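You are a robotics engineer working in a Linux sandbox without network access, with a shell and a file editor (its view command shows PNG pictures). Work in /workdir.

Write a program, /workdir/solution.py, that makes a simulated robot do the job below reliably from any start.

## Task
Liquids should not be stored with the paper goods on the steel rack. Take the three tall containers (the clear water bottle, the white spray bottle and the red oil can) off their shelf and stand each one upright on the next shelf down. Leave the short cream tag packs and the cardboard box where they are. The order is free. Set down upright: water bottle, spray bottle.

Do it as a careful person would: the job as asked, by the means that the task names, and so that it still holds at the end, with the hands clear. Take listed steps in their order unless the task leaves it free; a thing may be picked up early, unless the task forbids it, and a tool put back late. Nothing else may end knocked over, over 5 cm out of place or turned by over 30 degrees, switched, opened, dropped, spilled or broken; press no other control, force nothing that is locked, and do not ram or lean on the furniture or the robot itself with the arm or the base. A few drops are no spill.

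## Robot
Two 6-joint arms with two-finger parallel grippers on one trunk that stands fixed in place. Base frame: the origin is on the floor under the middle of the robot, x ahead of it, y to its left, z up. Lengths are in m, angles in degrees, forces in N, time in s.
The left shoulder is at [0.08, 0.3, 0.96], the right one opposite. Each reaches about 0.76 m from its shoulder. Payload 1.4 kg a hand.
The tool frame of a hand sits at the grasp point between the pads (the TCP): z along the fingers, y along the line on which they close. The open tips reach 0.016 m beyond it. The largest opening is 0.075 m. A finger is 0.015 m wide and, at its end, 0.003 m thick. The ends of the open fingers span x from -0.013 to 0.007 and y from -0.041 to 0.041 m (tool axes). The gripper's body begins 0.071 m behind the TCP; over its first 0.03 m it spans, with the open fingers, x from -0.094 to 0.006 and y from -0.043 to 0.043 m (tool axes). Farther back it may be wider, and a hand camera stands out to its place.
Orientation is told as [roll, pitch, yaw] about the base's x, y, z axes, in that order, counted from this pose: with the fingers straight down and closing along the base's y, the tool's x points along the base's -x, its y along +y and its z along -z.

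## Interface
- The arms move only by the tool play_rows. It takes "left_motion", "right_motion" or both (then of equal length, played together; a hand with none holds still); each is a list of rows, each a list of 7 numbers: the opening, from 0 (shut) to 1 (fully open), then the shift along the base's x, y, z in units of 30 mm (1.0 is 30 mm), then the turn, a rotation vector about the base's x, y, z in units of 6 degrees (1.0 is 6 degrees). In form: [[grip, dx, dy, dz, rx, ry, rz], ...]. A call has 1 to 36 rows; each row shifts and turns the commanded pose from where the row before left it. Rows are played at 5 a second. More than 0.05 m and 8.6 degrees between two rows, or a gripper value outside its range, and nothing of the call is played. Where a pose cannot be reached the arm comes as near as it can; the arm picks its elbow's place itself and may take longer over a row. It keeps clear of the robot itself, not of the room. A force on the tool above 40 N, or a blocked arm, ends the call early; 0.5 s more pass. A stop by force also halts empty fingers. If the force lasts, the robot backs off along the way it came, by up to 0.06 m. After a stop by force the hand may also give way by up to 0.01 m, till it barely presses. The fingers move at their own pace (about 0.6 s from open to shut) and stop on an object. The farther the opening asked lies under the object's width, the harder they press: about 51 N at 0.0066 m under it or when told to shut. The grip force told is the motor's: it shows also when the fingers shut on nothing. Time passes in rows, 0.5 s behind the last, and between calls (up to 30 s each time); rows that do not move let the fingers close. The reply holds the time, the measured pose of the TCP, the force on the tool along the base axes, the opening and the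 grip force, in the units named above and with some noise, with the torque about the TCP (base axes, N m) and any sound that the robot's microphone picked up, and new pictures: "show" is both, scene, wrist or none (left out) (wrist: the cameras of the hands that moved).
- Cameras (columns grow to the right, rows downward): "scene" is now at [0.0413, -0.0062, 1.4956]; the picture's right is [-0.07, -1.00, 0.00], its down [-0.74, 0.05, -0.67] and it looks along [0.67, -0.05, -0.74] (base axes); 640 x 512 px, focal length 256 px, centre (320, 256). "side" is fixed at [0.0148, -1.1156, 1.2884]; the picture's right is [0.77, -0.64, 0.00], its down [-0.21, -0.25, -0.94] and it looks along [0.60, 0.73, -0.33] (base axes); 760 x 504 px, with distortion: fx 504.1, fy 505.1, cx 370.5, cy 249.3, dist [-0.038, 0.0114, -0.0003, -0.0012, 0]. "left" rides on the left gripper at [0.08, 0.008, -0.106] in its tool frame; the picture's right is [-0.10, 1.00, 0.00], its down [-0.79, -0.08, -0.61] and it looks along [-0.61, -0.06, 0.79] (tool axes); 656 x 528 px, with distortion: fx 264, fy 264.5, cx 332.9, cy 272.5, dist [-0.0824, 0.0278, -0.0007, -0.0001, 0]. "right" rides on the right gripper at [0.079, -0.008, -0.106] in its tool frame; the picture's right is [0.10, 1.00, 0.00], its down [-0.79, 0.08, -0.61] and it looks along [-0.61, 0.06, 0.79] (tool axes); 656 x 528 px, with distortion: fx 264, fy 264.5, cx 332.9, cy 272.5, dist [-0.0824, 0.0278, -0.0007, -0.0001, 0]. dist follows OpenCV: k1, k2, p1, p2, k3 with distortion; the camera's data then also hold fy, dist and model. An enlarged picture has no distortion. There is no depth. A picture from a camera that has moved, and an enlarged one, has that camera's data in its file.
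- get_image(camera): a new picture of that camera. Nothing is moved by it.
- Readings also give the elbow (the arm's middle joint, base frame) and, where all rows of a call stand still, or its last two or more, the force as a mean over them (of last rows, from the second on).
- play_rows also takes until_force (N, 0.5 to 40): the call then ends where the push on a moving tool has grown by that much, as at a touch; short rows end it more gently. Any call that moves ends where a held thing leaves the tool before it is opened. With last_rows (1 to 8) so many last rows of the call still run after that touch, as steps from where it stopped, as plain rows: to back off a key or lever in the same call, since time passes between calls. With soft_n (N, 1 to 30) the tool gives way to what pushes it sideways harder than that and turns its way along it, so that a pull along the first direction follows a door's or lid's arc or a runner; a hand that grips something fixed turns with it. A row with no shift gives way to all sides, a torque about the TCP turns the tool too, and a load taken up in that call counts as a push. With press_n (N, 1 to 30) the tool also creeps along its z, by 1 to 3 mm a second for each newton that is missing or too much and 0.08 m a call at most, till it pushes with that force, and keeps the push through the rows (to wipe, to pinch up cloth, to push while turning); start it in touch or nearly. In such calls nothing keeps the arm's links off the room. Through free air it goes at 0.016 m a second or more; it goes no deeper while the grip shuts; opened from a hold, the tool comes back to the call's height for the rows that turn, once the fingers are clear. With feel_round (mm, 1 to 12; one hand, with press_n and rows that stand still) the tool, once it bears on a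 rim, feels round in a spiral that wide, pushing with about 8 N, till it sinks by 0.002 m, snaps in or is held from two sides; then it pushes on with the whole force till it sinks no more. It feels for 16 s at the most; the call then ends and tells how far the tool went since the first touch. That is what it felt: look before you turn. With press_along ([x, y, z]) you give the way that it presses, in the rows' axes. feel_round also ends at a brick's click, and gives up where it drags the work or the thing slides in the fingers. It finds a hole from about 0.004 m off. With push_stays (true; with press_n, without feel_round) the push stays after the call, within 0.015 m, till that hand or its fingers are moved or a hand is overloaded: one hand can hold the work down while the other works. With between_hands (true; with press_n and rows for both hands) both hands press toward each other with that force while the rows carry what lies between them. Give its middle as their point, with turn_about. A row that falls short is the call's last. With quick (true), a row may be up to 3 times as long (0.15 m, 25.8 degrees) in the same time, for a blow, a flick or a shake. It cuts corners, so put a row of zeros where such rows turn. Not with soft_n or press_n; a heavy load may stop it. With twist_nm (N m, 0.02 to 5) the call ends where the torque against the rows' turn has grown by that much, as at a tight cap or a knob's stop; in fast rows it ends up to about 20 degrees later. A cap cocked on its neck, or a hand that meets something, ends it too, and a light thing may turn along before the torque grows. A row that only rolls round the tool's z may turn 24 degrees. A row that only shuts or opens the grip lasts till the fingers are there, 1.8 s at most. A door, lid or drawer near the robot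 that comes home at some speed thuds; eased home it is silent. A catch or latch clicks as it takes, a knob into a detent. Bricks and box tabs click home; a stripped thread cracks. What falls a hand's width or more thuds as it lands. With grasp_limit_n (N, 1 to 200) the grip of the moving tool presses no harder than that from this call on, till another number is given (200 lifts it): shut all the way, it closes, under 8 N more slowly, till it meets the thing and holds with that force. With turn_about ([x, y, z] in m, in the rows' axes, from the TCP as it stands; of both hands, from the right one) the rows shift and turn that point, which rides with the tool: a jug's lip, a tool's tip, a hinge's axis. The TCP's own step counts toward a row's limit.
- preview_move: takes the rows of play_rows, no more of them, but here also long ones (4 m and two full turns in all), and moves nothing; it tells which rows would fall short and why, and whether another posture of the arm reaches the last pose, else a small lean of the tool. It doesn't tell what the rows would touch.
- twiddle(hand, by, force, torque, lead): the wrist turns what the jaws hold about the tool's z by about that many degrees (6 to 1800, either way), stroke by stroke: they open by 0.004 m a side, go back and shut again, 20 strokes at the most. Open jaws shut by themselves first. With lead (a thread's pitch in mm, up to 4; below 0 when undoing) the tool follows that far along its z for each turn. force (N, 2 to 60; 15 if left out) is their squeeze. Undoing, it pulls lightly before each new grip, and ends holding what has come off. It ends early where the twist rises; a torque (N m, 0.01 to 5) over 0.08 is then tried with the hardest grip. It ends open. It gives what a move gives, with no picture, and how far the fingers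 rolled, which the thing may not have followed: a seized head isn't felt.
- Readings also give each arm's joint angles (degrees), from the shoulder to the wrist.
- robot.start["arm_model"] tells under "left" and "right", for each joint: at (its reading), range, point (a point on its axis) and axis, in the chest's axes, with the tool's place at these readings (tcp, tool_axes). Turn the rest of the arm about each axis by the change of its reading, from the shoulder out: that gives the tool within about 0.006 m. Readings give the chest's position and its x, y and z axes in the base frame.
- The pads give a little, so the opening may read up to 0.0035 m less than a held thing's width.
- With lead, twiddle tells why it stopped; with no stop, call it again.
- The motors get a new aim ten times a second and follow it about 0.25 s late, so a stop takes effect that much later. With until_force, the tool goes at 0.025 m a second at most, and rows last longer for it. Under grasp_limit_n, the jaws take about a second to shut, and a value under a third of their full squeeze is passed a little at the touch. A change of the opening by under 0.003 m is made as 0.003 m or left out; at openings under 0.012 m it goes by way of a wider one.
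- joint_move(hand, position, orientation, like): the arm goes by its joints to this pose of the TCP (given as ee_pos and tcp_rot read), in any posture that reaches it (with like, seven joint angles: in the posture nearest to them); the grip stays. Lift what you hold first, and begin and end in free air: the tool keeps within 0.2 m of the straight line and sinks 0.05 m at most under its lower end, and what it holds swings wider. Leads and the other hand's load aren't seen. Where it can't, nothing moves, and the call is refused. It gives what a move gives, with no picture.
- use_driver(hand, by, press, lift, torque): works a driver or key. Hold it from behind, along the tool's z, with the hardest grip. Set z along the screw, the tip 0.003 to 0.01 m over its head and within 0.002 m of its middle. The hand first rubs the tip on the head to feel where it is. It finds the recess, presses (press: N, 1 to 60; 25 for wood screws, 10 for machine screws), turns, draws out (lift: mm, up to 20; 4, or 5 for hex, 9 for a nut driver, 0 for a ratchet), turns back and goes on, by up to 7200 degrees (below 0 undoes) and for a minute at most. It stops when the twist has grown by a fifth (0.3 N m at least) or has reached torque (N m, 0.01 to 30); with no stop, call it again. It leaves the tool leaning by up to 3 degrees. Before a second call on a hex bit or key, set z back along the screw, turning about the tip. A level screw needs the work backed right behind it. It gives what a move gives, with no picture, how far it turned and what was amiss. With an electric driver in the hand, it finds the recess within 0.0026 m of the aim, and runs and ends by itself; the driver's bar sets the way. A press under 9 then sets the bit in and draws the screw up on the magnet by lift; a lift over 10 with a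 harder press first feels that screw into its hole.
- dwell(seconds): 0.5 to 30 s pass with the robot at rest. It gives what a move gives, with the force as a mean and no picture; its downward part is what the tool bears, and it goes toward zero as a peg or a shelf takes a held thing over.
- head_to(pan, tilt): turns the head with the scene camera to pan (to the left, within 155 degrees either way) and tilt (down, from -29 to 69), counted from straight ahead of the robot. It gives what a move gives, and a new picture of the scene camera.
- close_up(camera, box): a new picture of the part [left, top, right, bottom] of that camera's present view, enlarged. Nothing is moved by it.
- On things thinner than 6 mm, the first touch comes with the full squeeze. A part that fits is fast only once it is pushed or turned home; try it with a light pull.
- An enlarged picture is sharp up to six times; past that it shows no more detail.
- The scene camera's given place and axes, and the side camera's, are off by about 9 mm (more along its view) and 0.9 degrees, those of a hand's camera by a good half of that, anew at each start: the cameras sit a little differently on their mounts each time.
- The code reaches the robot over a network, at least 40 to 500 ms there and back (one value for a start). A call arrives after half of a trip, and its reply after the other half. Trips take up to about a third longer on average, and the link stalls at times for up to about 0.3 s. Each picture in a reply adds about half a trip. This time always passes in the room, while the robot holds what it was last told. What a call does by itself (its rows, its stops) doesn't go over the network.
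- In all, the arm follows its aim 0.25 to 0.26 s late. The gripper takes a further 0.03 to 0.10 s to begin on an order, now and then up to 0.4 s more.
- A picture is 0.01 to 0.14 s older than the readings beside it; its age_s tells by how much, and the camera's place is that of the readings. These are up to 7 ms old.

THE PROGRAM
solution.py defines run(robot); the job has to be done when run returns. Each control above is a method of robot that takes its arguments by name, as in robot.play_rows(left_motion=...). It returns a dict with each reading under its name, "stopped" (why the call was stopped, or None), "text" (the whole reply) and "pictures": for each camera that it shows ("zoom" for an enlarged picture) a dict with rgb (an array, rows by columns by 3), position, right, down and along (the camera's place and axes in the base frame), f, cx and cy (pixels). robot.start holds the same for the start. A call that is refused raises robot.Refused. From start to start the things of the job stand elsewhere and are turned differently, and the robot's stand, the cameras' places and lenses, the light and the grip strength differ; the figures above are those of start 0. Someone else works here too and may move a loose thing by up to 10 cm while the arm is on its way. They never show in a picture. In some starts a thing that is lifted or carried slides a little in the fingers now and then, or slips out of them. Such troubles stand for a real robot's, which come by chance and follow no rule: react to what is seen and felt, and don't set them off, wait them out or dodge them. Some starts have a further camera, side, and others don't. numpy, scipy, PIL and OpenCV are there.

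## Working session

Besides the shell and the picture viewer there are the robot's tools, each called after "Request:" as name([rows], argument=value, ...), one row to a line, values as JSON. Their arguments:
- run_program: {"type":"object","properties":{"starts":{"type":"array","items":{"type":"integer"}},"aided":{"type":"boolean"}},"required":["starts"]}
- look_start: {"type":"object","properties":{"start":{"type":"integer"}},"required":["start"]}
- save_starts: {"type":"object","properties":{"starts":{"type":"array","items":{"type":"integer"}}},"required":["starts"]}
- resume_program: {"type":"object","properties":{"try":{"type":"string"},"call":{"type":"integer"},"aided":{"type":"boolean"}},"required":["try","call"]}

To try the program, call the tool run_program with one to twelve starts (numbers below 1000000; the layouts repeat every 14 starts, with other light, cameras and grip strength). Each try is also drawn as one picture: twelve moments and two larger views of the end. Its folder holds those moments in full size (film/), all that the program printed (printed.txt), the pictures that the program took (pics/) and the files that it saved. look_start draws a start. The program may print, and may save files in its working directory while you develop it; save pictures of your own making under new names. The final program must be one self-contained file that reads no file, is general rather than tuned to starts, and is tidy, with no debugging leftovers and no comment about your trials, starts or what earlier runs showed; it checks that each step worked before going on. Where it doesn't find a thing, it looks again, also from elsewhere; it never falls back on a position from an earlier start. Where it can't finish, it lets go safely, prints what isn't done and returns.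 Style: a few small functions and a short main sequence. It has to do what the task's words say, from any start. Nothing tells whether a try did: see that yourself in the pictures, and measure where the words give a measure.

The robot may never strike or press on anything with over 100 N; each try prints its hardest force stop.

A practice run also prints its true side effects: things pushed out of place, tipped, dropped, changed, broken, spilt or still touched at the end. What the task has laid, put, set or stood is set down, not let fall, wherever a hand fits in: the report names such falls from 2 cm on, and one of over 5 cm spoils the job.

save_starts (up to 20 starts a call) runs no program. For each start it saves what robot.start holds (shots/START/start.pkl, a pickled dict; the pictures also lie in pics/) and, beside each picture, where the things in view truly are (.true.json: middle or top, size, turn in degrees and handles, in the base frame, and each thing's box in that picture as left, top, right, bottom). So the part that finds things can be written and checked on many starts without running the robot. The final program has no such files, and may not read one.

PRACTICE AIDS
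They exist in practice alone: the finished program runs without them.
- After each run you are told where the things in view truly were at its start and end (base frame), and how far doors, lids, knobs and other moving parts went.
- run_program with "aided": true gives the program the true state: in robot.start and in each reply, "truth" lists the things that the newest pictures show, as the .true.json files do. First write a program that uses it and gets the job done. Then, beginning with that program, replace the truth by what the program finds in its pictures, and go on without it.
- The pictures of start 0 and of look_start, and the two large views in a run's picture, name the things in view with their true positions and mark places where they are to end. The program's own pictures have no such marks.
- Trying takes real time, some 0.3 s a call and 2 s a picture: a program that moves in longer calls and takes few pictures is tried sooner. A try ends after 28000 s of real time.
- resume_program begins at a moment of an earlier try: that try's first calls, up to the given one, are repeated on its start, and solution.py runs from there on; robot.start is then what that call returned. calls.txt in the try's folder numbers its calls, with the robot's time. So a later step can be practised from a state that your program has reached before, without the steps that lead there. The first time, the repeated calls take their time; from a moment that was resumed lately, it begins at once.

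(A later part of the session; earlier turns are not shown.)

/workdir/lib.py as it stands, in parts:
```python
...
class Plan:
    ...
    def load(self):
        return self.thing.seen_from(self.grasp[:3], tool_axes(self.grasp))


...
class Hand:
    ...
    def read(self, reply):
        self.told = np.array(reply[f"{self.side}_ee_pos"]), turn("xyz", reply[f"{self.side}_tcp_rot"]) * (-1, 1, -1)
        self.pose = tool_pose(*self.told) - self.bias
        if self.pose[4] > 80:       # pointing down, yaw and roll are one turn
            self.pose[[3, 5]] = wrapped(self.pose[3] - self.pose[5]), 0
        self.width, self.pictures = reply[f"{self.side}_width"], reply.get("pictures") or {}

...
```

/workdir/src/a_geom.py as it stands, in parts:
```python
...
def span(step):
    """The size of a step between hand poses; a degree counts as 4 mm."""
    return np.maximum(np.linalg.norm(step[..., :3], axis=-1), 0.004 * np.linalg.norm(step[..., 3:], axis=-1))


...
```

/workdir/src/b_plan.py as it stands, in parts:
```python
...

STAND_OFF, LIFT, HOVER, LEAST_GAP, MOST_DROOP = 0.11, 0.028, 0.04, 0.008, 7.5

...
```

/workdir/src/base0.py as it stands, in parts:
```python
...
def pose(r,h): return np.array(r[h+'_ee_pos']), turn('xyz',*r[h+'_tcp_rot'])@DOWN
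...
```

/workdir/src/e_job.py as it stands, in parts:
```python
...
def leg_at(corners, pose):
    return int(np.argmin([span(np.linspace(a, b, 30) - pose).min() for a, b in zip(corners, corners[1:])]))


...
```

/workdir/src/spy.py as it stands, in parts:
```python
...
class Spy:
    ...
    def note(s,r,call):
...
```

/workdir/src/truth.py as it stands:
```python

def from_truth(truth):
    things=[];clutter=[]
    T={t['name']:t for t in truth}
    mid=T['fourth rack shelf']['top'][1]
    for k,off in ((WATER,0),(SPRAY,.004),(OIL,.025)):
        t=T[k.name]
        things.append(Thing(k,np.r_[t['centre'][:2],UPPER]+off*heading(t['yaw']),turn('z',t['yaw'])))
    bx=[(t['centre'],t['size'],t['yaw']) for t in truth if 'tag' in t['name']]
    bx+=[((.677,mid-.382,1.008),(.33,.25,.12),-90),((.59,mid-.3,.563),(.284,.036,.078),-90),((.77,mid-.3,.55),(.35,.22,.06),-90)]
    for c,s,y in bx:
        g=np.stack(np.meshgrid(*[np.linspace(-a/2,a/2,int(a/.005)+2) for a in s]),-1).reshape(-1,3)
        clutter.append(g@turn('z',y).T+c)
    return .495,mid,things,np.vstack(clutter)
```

```bash
cd /workdir && cat src/d_hand.py src/e_job.py src/spy.py mk.sh
```

```text
# ---------------------------------------------------------------- the head and the hands

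SLOW, EASY, BRISK, FASTEST = 0.011, 0.02, 0.032, 0.046     # metres a row; a degree counts as 5.5 mm
SEEN = 0.4                                                  # the least score of a fit that is believed


class Head:
    """The head camera, set right by the rack's level shelves. `rack` is None if it finds no rack."""

    def __init__(self, robot):
        self.robot, self.mount, self.rack = robot, AS_TOLD, None
        for view in map(self.look, (0, -15, 15, -30, 30)):
            seen, score = find_rack(view)
            if score > 0.52:
                self.rack = Thing(seen.kind, (view.position - (view.position - seen.foot) @ seen.axes) * (1, 1, 0))
                self.mount = view.mount(seen, self.rack)
                break

    def look(self, pan):
        self.wide = View(self.robot.head_to(pan=pan, tilt=46)["pictures"]["scene"], self.mount)
        return self.wide

    def zoom(self, point):
        """An enlarged view round a point."""
        size = np.array(self.wide.rgb.shape[1::-1])
        half = size * self.wide.focal / 1700
        middle = np.clip(self.wide.project(point)[0], half, size - half)
        box = np.r_[middle - half, middle + half].round().astype(int).tolist()
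        return View(self.robot.close_up(camera="scene", box=box)["pictures"]["zoom"], self.mount)


class Hand:
    """An arm that is led so as to come to rest at `aim` while it bears `share` of its `load`.

    `bias` is how far its readings lie off, as its camera has found against the things that the head saw.
    """

    def __init__(self, robot, side):
        self.robot, self.side, self.opening = robot, side, FULL_OPEN
        self.load, self.share, self.bias, self.mount = None, 0.0, np.zeros(6), AS_TOLD
        self.read(robot.start)
        self.aim = self.pose
        view, known = self.view(), self.part(fingers(self.width))
        seen, score = fit(view, known, (0.005, 0.005, 0.005, 0.5, 0.5, 0.5), [self.part(PALM_IN_VIEW)], view.position)
        if score > SEEN:
            self.mount = view.mount(seen, known)

    def read(self, reply):
        self.told = np.array(reply[f"{self.side}_ee_pos"]), turn("xyz", reply[f"{self.side}_tcp_rot"]) * (-1, 1, -1)
        self.pose = tool_pose(*self.told) - self.bias
        if self.pose[4] > 80:       # pointing down, yaw and roll are one turn
            self.pose[[3, 5]] = wrapped(self.pose[3] - self.pose[5]), 0
        self.width, self.pictures = reply[f"{self.side}_width"], reply.get("pictures") or {}

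    @property
    def frame(self):
        return self.pose[:3], tool_axes(self.pose)

    @property
    def holding(self):
        return self.opening == 0 and self.width > 0.0025

    def correct(self, pose):
        """Take it that the hand truly rests at that pose."""
        self.bias = self.bias + self.pose - pose
        self.aim = self.pose = pose

    def part(self, pieces):
        return Thing(Shape(pieces), *self.frame)

    def view(self):
        if self.side not in self.pictures:
            self.pictures = self.robot.get_image(camera=self.side)["pictures"]
        view = View(self.pictures[self.side], self.mount)
        camera = Thing(None, view.position, view.axes).seen_from(*self.told).moved(*self.frame)
        view.position, view.axes = camera.foot, camera.axes
        return view

    def sight(self, guesses, spread, others=()):
        """The best fit of a thing in the hand camera's picture."""
        view, others = self.view(), [self.part(fingers(self.width) + PALM_IN_VIEW), *others]
        return best(fit(view, guess, spread, others) for guess in guesses)

    def steps(self, path):
        """Shifts and turns of the command between rows of (pose, share)."""
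        places, turns = Arm(self.side, path[:, :6]).aims(self.load, path[:, 6])
        return np.c_[np.diff(places, axis=0), (turns[1:] * turns[:-1].inv()).as_rotvec(degrees=True)]

    def play(self, steps, look):
        rows = np.c_[np.full(len(steps), self.opening / FULL_OPEN), steps[:, :3] / 0.03, steps[:, 3:] / 6]
        reply = self.robot.play_rows(**{f"{self.side}_motion": rows.tolist()}, show="wrist" if look else "none")
        self.read(reply)
        if reply["stopped"]:
            self.aim, self.share = self.pose, self.share if self.holding else 0.0
        return not reply["stopped"]

    def move(self, corners, paces, shares=None, look=False):
        """Go through the corners, each with its pace and share of the load. False if the arm was stopped."""
        corners = np.atleast_2d(corners)
        shares = np.broadcast_to(self.share if shares is None else shares, len(corners))
        knots = np.c_[np.vstack([self.aim, corners]), np.r_[self.share, shares]]
        path = np.vstack([knots[0], *(np.linspace(a, b, 41)[1:] for a, b in zip(knots, knots[1:]))])
        paces = np.repeat(np.broadcast_to(paces, len(corners)), 40)
        time = np.r_[0, np.cumsum(span(self.steps(path) * np.repeat((1, 1.4), 3)) / paces + 1e-6)]
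        count = np.ceil(time[-1])
        if self.load:       # a loaded arm droops so far that it counts as blocked wherever a call ends
            count = max(min(count, 34), np.ceil(time[-1] * paces.max() / FASTEST))
        ticks = np.convolve(np.pad(np.linspace(0, time[-1], int(count) + 1), 2, "edge"), (0.25, 0.5, 0.25), "valid")
        path = np.array([np.interp(ticks, time, column) for column in path.T]).T
        for first in range(0, len(path) - 1, 36):
            part = path[first:first + 37]
            self.aim, self.share = part[-1, :6], part[:, 6].max()
            if not self.play(self.steps(part), look and first + 37 >= len(path)):
                return False
            self.share = part[-1, 6]
        return True

    def set_opening(self, opening, rows=3, look=False):
        self.opening = min(opening, FULL_OPEN)
        self.play(np.zeros((rows, 6)), look)

    def travel(self, room, goal, look=False):
        """Take the empty hand to the goal by a clear way."""
        self.aim = self.pose
        way = free_way(room, self.aim, goal)
        return way is not None and self.move(way[1:], BRISK, look=look)


# ---------------------------------------------------------------- the steps of the job

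def survey(head, placed):
    """The containers that still stand on the upper shelf, and the room of each arm."""
    wide = head.look(0)
    rough = [search(wide, kind, head.rack, UPPER, ()) for kind in KINDS if kind not in placed]
    rough = [thing for thing, score in sorted(rough, key=lambda found: -found[1]) if score > 0.6 * SEEN]
    waiting = []
    for index, guess in enumerate(rough):
        thing, score = settle(head.zoom(guess.centre), guess, waiting + rough[index + 1:], 5)
        if score > SEEN and all(np.linalg.norm(thing.foot - other.foot) > 0.05 for other in waiting):
            waiting.append(thing)
    things = (*waiting, *placed.values())
    fixed = surroundings(*head.rack.foot[:2], np.vstack([clutter(wide, head.rack, level, things) for level in (UPPER, LOWER)]))
    return waiting, {side: Room(side, head.rack.foot[0], fixed, things) for side in SIDE}


def realign(hand, room, plan, spread, gain):
    """Correct the hand by how its camera sees the container, its turn with that gain. False if it isn't in its place."""
    known, place = plan.thing, plan.grip.place
    seen, score = hand.sight([known], (spread,) * 3 + (3.5,) * 3, room.things)
    error, twist = seen.at(place) - known.at(place), Rotation.from_matrix(known.axes @ seen.axes.T)
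    if score < SEEN or np.hypot(*error[:2]) > 2.5 * spread or np.degrees(twist.magnitude()) > 15:
        return False
    untwist = (twist**gain).as_matrix()
    hand.correct(tool_pose(known.at(place) + untwist @ (hand.pose[:3] - seen.at(place)), untwist @ tool_axes(hand.pose)))
    return True


def close_in(hand, room, plan):
    """Lead the open fingers from the stand-off round the container.

    The joints' friction spoils short moves, so a miss is put right by drawing back and coming in again.
    """
    spread, gain = 0.018, 0.7
    for start, end in ((STAND_OFF - 0.015, 0.05), (0.045, 0), (0.035, 0), (0.035, 0), (0.035, 0)):
        if not realign(hand, room, plan, spread, gain):
            return False
        if np.all(np.abs((hand.pose - plan.grasp)[:3] @ turn("z", plan.grasp[3])) < (0.006, 0.005, 0.004)):
            return True
        if not hand.move([backed(plan.grasp, start), backed(plan.grasp, end)], SLOW, look=True):
            return False
        spread, gain = 0.007, 0.7 if end else 0
    return realign(hand, room, plan, spread, gain) and np.linalg.norm((hand.pose - plan.grasp)[:3]) < 0.009


def watch_load(hand):
    """Find the load again in the hand camera; it may have slid or swung in the fingers."""
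    guess = hand.load.moved(*hand.frame)
    seen, score = hand.sight([guess.moved(-slide * guess.axes[:, 2]) for slide in (0, 0.05)], (0.004, 0.004, 0.015, 3, 3, 2))
    if score > SEEN:
        hand.load = seen.seen_from(*hand.frame)
    return hand.load.moved(*hand.frame)


def standing(pose, load, foot):
    """The hand pose, turned little from `pose`, that stands the load upright on that foot."""
    tilt = Rotation.align_vectors(UP, tool_axes(pose) @ load.axes[:, 2])[0].as_rotvec(degrees=True)
    lean = np.linalg.norm(tilt) + 1e-9
    axes = Rotation.from_rotvec(tilt * np.clip(lean - 2, 0, 12) / lean, degrees=True).as_matrix() @ tool_axes(pose)
    return tool_pose(foot - axes @ load.foot, axes)


def leg_at(corners, pose):
    return int(np.argmin([span(np.linspace(a, b, 30) - pose).min() for a, b in zip(corners, corners[1:])]))


def carry(hand, corners, paces, shares):
    """Bring the load through the corners, going on after a stop. False if it is lost or the way stays blocked."""
    corners, passed = np.vstack([hand.aim, corners]), 0
    for _ in range(3):
        if hand.move(corners[passed + 1:], paces[passed:], shares[passed:], look=True) or not hand.holding:
            return hand.holding
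        passed += leg_at(corners[passed:], hand.pose)
    return False


def set_down(hand, way, end):
    """Carry the load along the way and lower it until the shelf bears it, upright. Returns it as it stands, or None."""
    end = shifted(end, -0.006 * UP)
    if not carry(hand, [*way, end, end], [BRISK] * len(way) + [SLOW, EASY], [1] * len(way) + [1, 0]):
        return None
    for _ in range(4):
        thing = watch_load(hand)
        if hand.pose[2] > hand.aim[2] - 0.003 and thing.lean < 6:
            break
        hand.move(standing(hand.pose, hand.load, thing.foot - 0.006 * UP), SLOW, 0.0, look=True)
    hand.move(np.r_[hand.pose[:3], hand.aim[3:]], SLOW)
    return hand.load.moved(*hand.frame)


def deliver(hand, plan):
    """Carry the gripped container down, or back if the way is blocked. Returns it as it stands, or None."""
    hand.load, thing = plan.thing.seen_from(*hand.frame), None
    if carry(hand, [hand.aim, lifted(hand.aim), *plan.carry[1:3]], [EASY, SLOW, EASY, BRISK], [1] * 4):
        watch_load(hand)
        end = shifted(plan.carry[-1], -HOVER * UP)
        change = standing(end, hand.load, end[:3] + tool_axes(end) @ plan.load.foot) - end
        thing = set_down(hand, [shifted(plan.carry[3], change[2] * UP), *plan.carry[4:] + change], end + change)
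    if hand.holding and not thing:
        thing = set_down(hand, plan.carry[leg_at(plan.carry, hand.pose)::-1], plan.grasp)
    return thing


def let_go(hand, opening):
    hand.load, hand.share = None, 0.0
    hand.set_opening(hand.width + 0.008)
    hand.set_opening(opening)
    hand.aim = hand.pose


def transfer(hand, room, plan):
    """Move one container. Returns it as it is then seen to stand on the lower shelf, or None."""
    others = room.without(plan.thing.kind)
    hand.opening = plan.grip.opening
    if not hand.travel(room, backed(plan.grasp, STAND_OFF), look=True):
        return None
    if not close_in(hand, others, plan):
        hand.move(backed(hand.aim, max(0, STAND_OFF - np.linalg.norm((hand.aim - plan.grasp)[:3]))), SLOW)
        return None
    hand.set_opening(0, 5)
    thing = deliver(hand, plan) if plan.grip.widths[0] < hand.width < plan.grip.widths[1] else None
    let_go(hand, plan.grip.opening)
    if hand.pose[0] > room.front - 0.03:
        hand.move(withdrawn(hand.aim), SLOW, look=True)
    if not thing or thing.foot[2] > UPPER - 0.1:
        return None
    seen, score = hand.sight([thing.turned(thing.yaw)], (0.01, 0.01, 0.01, 3, 3, 6), others.things)
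    return Thing(seen.kind, np.r_[seen.foot[:2], LOWER]).turned(seen.yaw) if score > SEEN else None


def run(robot):
    hands = {side: Hand(robot, side) for side in SIDE}
    for hand in hands.values():
        hand.move(rest_pose(hand.side), BRISK)
    head, placed, failed = Head(robot), {}, []
    while head.rack and len(placed) < len(KINDS) and len(failed) < 6:
        waiting, rooms = survey(head, placed)
        if not (plan := best_plan(rooms, waiting, failed)):
            break
        hand, room = hands[plan.side], rooms[plan.side]
        if thing := transfer(hand, room, plan):
            placed[thing.kind] = thing
            room = replace(room, things=(*room.without(thing.kind).things, thing))
        else:
            failed.append((plan.side, plan.grip))
        if not hand.travel(room, rest_pose(hand.side)):
            break
        hand.correct(hand.pose + hand.bias)
    for kind in KINDS:
        print(f"{kind.name}: {'stands' if kind in placed else 'NOT DONE, is not seen standing'} on the lower shelf")


# ---- development only
import pickle, time, traceback
np.set_printoptions(linewidth=250,precision=3,suppress=True)
OUT=open('dev.txt','w')
def P(*a): print(*a,file=OUT,flush=True)
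class Spy:
    def __init__(s,robot):
        s.robot=robot; s.start=robot.start; s.log=[]; s.T={}; s.n=0; s.Refused=robot.Refused; s.kind=None; s.fits=[]; s.note(robot.start,'start')
    def note(s,r,call):
        for t in r.get('truth',[]):
            key=t['name']
            if 'tilt' not in t: continue
            if key in [k.name for k in KINDS]:
                old=s.T.get(key); s.T[key]=t
                if old and np.linalg.norm(np.subtract(old['centre'],t['centre']))>.004 and not(s.kind and key==s.kind.name and s.shut):
                    P('   !! %d MOVED'%s.n,key,old['centre'],t['centre'],old['yaw'],t['yaw'],'tilt',t['tilt'])
            elif 'tag' in key and t['centre'][0]<.78:
                near=[np.linalg.norm(np.subtract(c,t['centre'])) for c in s.T.setdefault('tags',[])]
                if not near or min(near)>.004:
                    s.T['tags'].append(t['centre'])
                    if s.n>4: P('   !! %d NEW'%s.n,key,t['centre'])
        s.log.append(dict(n=s.n,call=call,tag='',**{a:b for a,b in r.items() if a not in('pictures','arm_model')},pics=list(r.get('pictures') or {})))
        if r.get('stopped') or r.get('sound'): P('   !! %d'%s.n,r.get('stopped'),r.get('sound'))
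        s.last=r; s.n+=1
    def __getattr__(s,call):
        def f(**o):
            r=getattr(s.robot,call)(**o); s.note(r,call); return r
        return f
    shut=False
def truth_of(R,kind):
    t=R.T.get(kind.name)
    if t: return np.array(t['centre'])+{WATER:0,SPRAY:.004,OIL:.025}[kind]*heading(t['yaw'])-UP*{WATER:.106,SPRAY:.135,OIL:.093}[kind],t['yaw'],t['tilt']
def mm(v): return '['+' '.join('%3.0f'%x for x in np.array(v)*[1e3,1e3,1e3,1,1,1][:len(v)])+']'
def spy_on(R):
    import sys; G=run.__globals__
    def wrap(owner,name,after):
        f=G[name] if owner is None else getattr(owner,name)
        def g(*a,**o):
            t0=time.process_time(); r=f(*a,**o); after(r,a,time.process_time()-t0); return r
        G.__setitem__(name,g) if owner is None else setattr(owner,name,g)
    def vs(t):
        x=truth_of(R,t.kind); return '' if not x else 'T %s y%.0f t%d'%(mm(t.foot-x[0]),0 if t.kind is WATER else wrapped(t.yaw-x[1]),x[2])
    def sight(r,a,dt):
        h=a[0]; t,sc=r; g=a[1][0]; who=sys._getframe(2).f_code.co_name; who=sys._getframe(3).f_code.co_name if who=='watch_load' else who
        R.fits.append(dict(n=R.n-1,who=who,side=h.side,kind=t.kind.name,foot=t.foot,axes=t.axes,score=sc,bias=h.bias,mount=h.mount,cam=(h.view().position,h.view().axes),pose=h.pose,width=h.width,gfoot=g.foot,gaxes=g.axes))
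        H=turn('z',h.pose[3]); z=UP*(h.pose[2]-t.foot[2])
        P('  %3d %-8s sc %.2f'%(R.n-1,who,sc),'d',mm(np.r_[(t.at(z)-g.at(z))@H,Rotation.from_matrix(t.axes@g.axes.T).as_rotvec(degrees=True)@H]),'lean %.0f'%t.lean,'err',mm(h.pose-h.aim),'w%.1f'%(h.width*1e3),vs(t))
    wrap(Hand,'sight',sight)
    def opening(r,a,dt): R.shut=R.shut or a[1]==0
    wrap(Hand,'set_opening',opening)
    def settled(r,a,dt):
        if a[3]==5: P('  zoom %-12s %.2f'%(r[0].kind.name,r[1]),r[0].foot[:2],'%.0f'%r[0].yaw,vs(r[0]))
    wrap(None,'settle',settled)
    wrap(None,'find_rack',lambda r,a,dt:P('rack %.2f'%r[1],r[0].foot))
    def planned(p,a,dt):
        R.shut=False; R.kind=p and p.thing.kind
        P('PLAN',p and '%s %s %s %s cost %.1f end %s'%(p.thing.kind.name,p.side,p.grip.point,p.grasp,p.cost,p.carry[-1][[0,1,3]]),'%.1fs'%dt)
    wrap(None,'best_plan',planned)
    wrap(None,'close_in',lambda r,a,dt:P('  close_in',r,mm(a[0].pose-a[2].grasp),'bias',mm(a[0].bias)))
    wrap(None,'carry',lambda r,a,dt:P('  carry',r,'w%.1f'%(a[0].width*1e3),mm(a[0].pose-a[0].aim)) if not r else 0)
    wrap(None,'transfer',lambda r,a,dt:P('  =>',r and r.foot))
    wrap(Hand,'travel',lambda r,a,dt:0 if r else P('  !! TRAVEL failed'))
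main=run
def run(robot):
    R=Spy(robot); spy_on(R)
    try: main(R)
    except Exception: P(traceback.format_exc()); raise
    finally: pickle.dump(R.log,open('log.pkl','wb')); pickle.dump(R.fits,open('fits.pkl','wb'))
cat src/a_geom.py src/b_plan.py src/c_look.py src/c_find.py src/d_hand.py src/e_job.py > final.py
cat final.py src/truth.py > lib.py
cat final.py src/spy.py > solution.py
```

```bash
cd /workdir && cat runs/020_start3/dev.txt; cat runs/020_start3/calls.txt | cut -c1-200; ls runs/020_start3 runs/020_start3/film
```

```text
rack 0.70 [ 0.498 -0.132  0.003]
  zoom water bottle 0.72 [0.587 0.154] -2 T [ -6  -4   0] y0 t0
  zoom spray bottle 0.73 [0.688 0.026] -103 T [-11  -5  -0] y1 t0
  zoom oil can      0.80 [ 0.652 -0.143] -11 T [ -6  -7  -0] y-0 t0
PLAN water bottle left (0, 0.102) [ 0.587  0.154  1.05  -1.689 18.     0.   ] cost 0.8 end [  0.611   0.24  -30.   ] 4.4s
    8 realign  sc 0.78 d [ -1   1  31  -2  -2   2] lean 3 err [ -2   2  -1  -0  -0  -0] w74.9 T [ -4  -7  31] y0 t0
    9 realign  sc 0.75 d [  2   3  -2  -1  -1   2] lean 1 err [ -3  -3   1   0  -0   0] w74.9 T [ -1  -2  -2] y0 t0
   10 realign  sc 0.78 d [ -1   3  -2  -0  -1   3] lean 1 err [  2   1  -0   0  -0  -0] w74.9 T [ -5  -1  -2] y0 t0
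  close_in True [  2  -2   1   0  -0  -0] bias [  0   3  24   2  -2  -2]
   12 deliver  sc 0.68 d [ 11  -1   1  -0  -2   1] lean 3 err [  8  -2   2   0  -0  -0] w57.8 T [  7 -17   0] y0 t4
   13 set_down sc 0.76 d [ -7  -0 -10   0  -1  -1] lean 4 err [ 10  -1  14  -0  -1   0] w57.8 T [  4  -6  -4] y0 t4
   17 transfer sc 0.79 d [-11  -9  -3   5   1   1] lean 5 err [  0   1  -4   1   1  -1] w74.9 T [ -6  10  -2] y0 t0
  => [0.61  0.248 0.524]
  zoom spray bottle 0.74 [0.688 0.026] -103 T [-11  -5  -0] y1 t0
  zoom oil can      0.79 [ 0.652 -0.143] -12 T [ -6  -7  -0] y-1 t0
PLAN spray bottle right (0, 0.188) [ 0.688  0.026  1.136 13.483 -6.     0.   ] cost 1.7 end [0.611 0.06  0.   ] 4.4s
   22 realign  sc 0.85 d [-11   9  34   5  -3   1] lean 6 err [ -3   0   1   0  -0   0] w54.0 T [-19  15  35] y2 t0
   23 realign  sc 0.83 d [  3   0  -1   2  -1  -0] lean 2 err [ -1   0   3  -1  -1  -0] w54.0 T [ -6   2  -1] y1 t0
   24 realign  sc 0.74 d [  2  -0  -1   0  -1  -0] lean 1 err [  1   0   1   0  -0   0] w54.0 T [ -6  -3  -1] y1 t0
  close_in True [ -1  -0   3   0  -0   0] bias [ -9   4  27   0  -3   5]
   !! 26 stopped in row 23 (right hand): the arm was blocked; the commanded pose is now the measured one None
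   !! 27 stopped in row 5 (right hand): the arm was blocked; the commanded pose is now the measured one None
   !! 28 stopped in row 5 (right hand): the arm was blocked; the commanded pose is now the measured one None
  carry False w30.0 [  0   0   0   0   0   0]
   29 set_down sc 0.81 d [  1   0   0  -0   2  -0] lean 1 err [ -1   0  10   0  -3   0] w30.0 T [ -8  -5   1] y1 t0
  => None
  zoom oil can      0.81 [ 0.652 -0.143] -11 T [ -6  -7  -0] y-0 t0
  zoom spray bottle 0.73 [0.688 0.027] -102 T [-11  -5  -0] y2 t0
PLAN spray bottle left (0, 0.188) [ 0.688  0.027  1.136  2.125 -6.     0.   ] cost 1.8 end [ 0.611 -0.06   0.   ] 4.0s
   38 realign  sc 0.85 d [ -6   7  23  -3  -1  -1] lean 3 err [  1   4   6  -0  -0  -0] w54.0 T [-13  -7  23] y1 t0
   39 realign  sc 0.85 d [  3   2  -2  -1  -1  -0] lean 1 err [ -2  -2   1   0  -1   0] w54.0 T [ -5  -6  -2] y2 t0
   40 realign  sc 0.80 d [  1  -1  -1  -0  -1   1] lean 1 err [  0  -0   1  -0  -0   0] w54.0 T [ -6  -6  -1] y2 t0
  close_in True [ -1   0   2  -0  -0   0] bias [ -2   9  19  -0  -1  -3]
   42 deliver  sc 0.74 d [  2   0   2   0  -0  -1] lean 1 err [ 11  -3 -11   1   2  -1] w30.2 T [ -2 -13   1] y0 t7
   !! 43 stopped in row 27 (left hand): the held thing left the tool; the commanded pose is now the measured one None
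  carry False w0.0 [  0   0   0   0   0   0]
  => None
  zoom oil can      0.80 [ 0.652 -0.143] -11 T [ -5  -7  -0] y-0 t0
PLAN oil can left (-0.078, 0.183) [  0.576  -0.128   1.131 -11.42    2.    -90.   ] cost 3.1 end [ 0.625 -0.02  15.   ] 3.3s
   50 realign  sc 0.81 d [  4  12  34  -4  -3   2] lean 5 err [ -1   3   1  -0   1   0] w43.7 T [  6  -9  35] y2 t0
   51 realign  sc 0.79 d [ -2   6  -1  -1  -1   1] lean 2 err [ -2  -1   4   1  -1  -0] w43.7 T [ -3  -6  -1] y0 t0
   52 realign  sc 0.81 d [ -2   0   1  -0  -1   1] lean 1 err [ -0  -1   2  -0  -0  -0] w43.7 T [ -5  -7   1] y1 t0
  close_in True [  2   0   2  -0  -0  -0] bias [  2   9  23   2  -3  -4]
   !! 53 MOVED oil can [0.633, -0.131, 1.041] [0.641, -0.132, 1.041] -11.0 -11.0 tilt 3
   54 deliver  sc 0.80 d [ 29   2 -10   5   3   2] lean 6 err [  7  -5 -18   0   3  -1] w6.2 T [  1  -7   1] y1 t7
   55 set_down sc 0.80 d [  4   5  -2  -1   1   2] lean 2 err [  7  -3   4   0   1  -2] w5.8 T [-15 -12  -7] y-0 t2
   59 transfer sc 0.78 d [ 12   0  -8  -1   3   0] lean 4 err [ -1   5 -14  -0   1   2] w43.7 T [ -9 -15 -13] y0 t0
  => [ 0.714 -0.011  0.524]
PLAN None 0.0s
1 3.1 s play_rows
2 5.9 s play_rows
3 7.3 s head_to
4 9.6 s head_to
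5 11.2 s close_up
6 11.7 s close_up
7 13.0 s close_up
8 21.8 s play_rows
9 24.8 s play_rows
10 27.6 s play_rows
11 30.0 s play_rows
12 34.6 s play_rows
13 40.9 s play_rows
14 43.0 s play_rows
15 44.5 s play_rows
16 46.0 s play_rows
17 49.4 s play_rows
18 54.0 s play_rows
19 55.3 s head_to
20 56.9 s close_up
21 58.1 s close_up
22 68.3 s play_rows
23 71.4 s play_rows
24 74.0 s play_rows
25 76.6 s play_rows
26 82.4 s play_rows
27 84.8 s play_rows
28 87.2 s play_rows
29 93.1 s play_rows
30 95.1 s play_rows
31 96.7 s play_rows
32 98.2 s play_rows
33 101.6 s play_rows
34 106.3 s play_rows
35 107.5 s head_to
36 109.1 s close_up
37 110.4 s close_up
38 119.7 s play_rows
39 122.5 s play_rows
40 125.3 s play_rows
41 127.8 s play_rows
42 133.8 s play_rows
43 141.0 s play_rows
44 142.6 s play_rows
45 144.3 s play_rows
46 147.7 s play_rows
47 152.7 s play_rows
48 153.9 s head_to
49 155.6 s close_up
50 164.8 s play_rows
51 167.9 s play_rows
52 170.7 s play_rows
53 173.1 s play_rows
54 177.7 s play_rows
55 185.2 s play_rows
56 187.2 s play_rows
57 188.8 s play_rows
58 190.3 s play_rows
59 193.6 s play_rows
60 199.9 s play_rows
61 201.2 s head_to
runs/020_start3:
calls.txt
dev.txt
film
film.png
fits.pkl
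log.pkl
pics
printed.txt
solution.py

runs/020_start3/film:
00_0s.png
01_10s.png
02_28s.png
03_46s.png
04_55s.png
05_82s.png
06_98s.png
07_120s.png
08_141s.png
09_165s.png
10_187s.png
11_201s.png
```

```bash
cd /workdir && python3 -c "
import pickle
L=pickle.load(open('runs/020_start3/log.pkl','rb'))
for e in L[28:]:
    print(e['n'],e['call'],e['text'][:900].replace('\n',' | ') if e['stopped'] else '')
"
```

```text
28 play_rows clock: 87.2 | left_ee_pos: [0.3028, 0.3238, 1.058] | left_tcp_rot: [-0.1, -48.1, 2.3] | left_wrist_force: [-0.2, 0.5, 0.0] | left_wrist_torque: [-0.01, -0.03, 0.04] | left_width: 0.0749 | left_gripper_force: 0.0 | left_joint angles: [-7.8, -38.1, 0.0, 122.5, 47.7, 85.8, -3.7] | left_elbow: [-0.0821, 0.2812, 1.1679] | right_ee_pos: [0.3844, 0.047, 1.1465] | right_tcp_rot: [104.0, -76.4, -22.6] | right_wrist_force: [0.2, 0.2, -6.2] | right_wrist_torque: [0.13, -0.27, -0.04] | right_width: 0.03 | right_gripper_force: 50.4 | right_joint angles: [30.2, 3.3, 0.0, 111.9, -30.4, 39.3, 17.2] | right_elbow: [0.0909, -0.2819, 1.2239] | right joints allow a turn about the tool's z of: [90.0, -130.0] | chest position: [-0.0, 0.0001, 0.9601] | chest axes: [[1.0, 0.0, -0.0002], [0.0, 1.0, 0.0], [0.0002, 0.0, 1.0]] | head pan, tilt: [0.0, 46.0] | stops so far: 3 | stopped in row 5 (right hand): the arm was blocked; the commanded pose is now the m
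29 play_rows 
30 play_rows 
31 play_rows 
32 play_rows 
33 play_rows 
34 play_rows 
35 head_to 
36 close_up 
37 close_up 
38 play_rows 
39 play_rows 
40 play_rows 
41 play_rows 
42 play_rows 
43 play_rows clock: 141.0 | left_ee_pos: [0.617, -0.0688, 0.8276] | left_tcp_rot: [-144.7, -71.1, 143.2] | left_wrist_force: [0.4, 0.6, 0.6] | left_wrist_torque: [-0.02, 0.02, -0.02] | left_width: 0.0 | left_gripper_force: 28.8 | left_joint angles: [43.1, 85.4, 0.0, 64.5, -80.4, 131.3, -2.7] | left_elbow: [0.2671, 0.1069, 0.9807] | right_ee_pos: [0.2865, -0.3172, 1.0608] | right_tcp_rot: [5.3, -47.4, -7.5] | right_wrist_force: [-0.3, 0.5, 0.3] | right_wrist_torque: [-0.02, 0.0, -0.01] | right_width: 0.054 | right_gripper_force: 0.0 | right_joint angles: [-8.6, -41.0, 0.0, 122.4, 51.2, 83.9, -0.8] | right_elbow: [-0.091, -0.2771, 1.159] | left joints allow a turn about the tool's z of: [80.0, -110.0] | chest position: [-0.0001, 0.0001, 0.9601] | chest axes: [[1.0, 0.0, 0.0], [0.0, 1.0, 0.0], [0.0, 0.0, 1.0]] | head pan, tilt: [0.0, 46.0] | stops so far: 3 | stopped in row 27 (left hand): the held thing left the tool; the commanded pose is now t
44 play_rows 
45 play_rows 
46 play_rows 
47 play_rows 
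48 head_to 
49 close_up 
50 play_rows 
51 play_rows 
52 play_rows 
53 play_rows 
54 play_rows 
55 play_rows 
56 play_rows 
57 play_rows 
58 play_rows 
59 play_rows 
60 play_rows 
61 head_to 
```

```bash
cd /workdir && python3 - <<'E'
import re
s=open('src/e_job.py').read()
s=s.replace('''        passed += leg_at(corners[passed:], hand.pose)
    return False''','''        if span(hand.pose - corners[-1]) < 0.07:       # it has only sagged at its goal
            return True
        passed += leg_at(corners[passed:], hand.pose)
    return False''')
s=s.replace("if hand.pose[2] > hand.aim[2] - 0.003 and thing.lean < 6:","if hand.share == 0 and hand.pose[2] > hand.aim[2] - 0.003 and thing.lean < 6:")
open('src/e_job.py','w').write(s)
s=open('src/b_plan.py').read()
s=s.replace("0.11, 0.028, 0.04, 0.008, 7.5","0.11, 0.028, 0.04, 0.008, 6.5")
open('src/b_plan.py','w').write(s)
s=open('src/spy.py').read()
s=s.replace("r=getattr(s.robot,call)(**o); s.note(r,call); return r","r=getattr(s.robot,call)(**o); s.note(r,call); s.log[-1]['args']=o; return r")
open('src/spy.py','w').write(s)
E
sh mk.sh; python3 -c "import final"; grep -n "blocked" -r src/e[0-9]*.py | head
```

```text
(no output)
```

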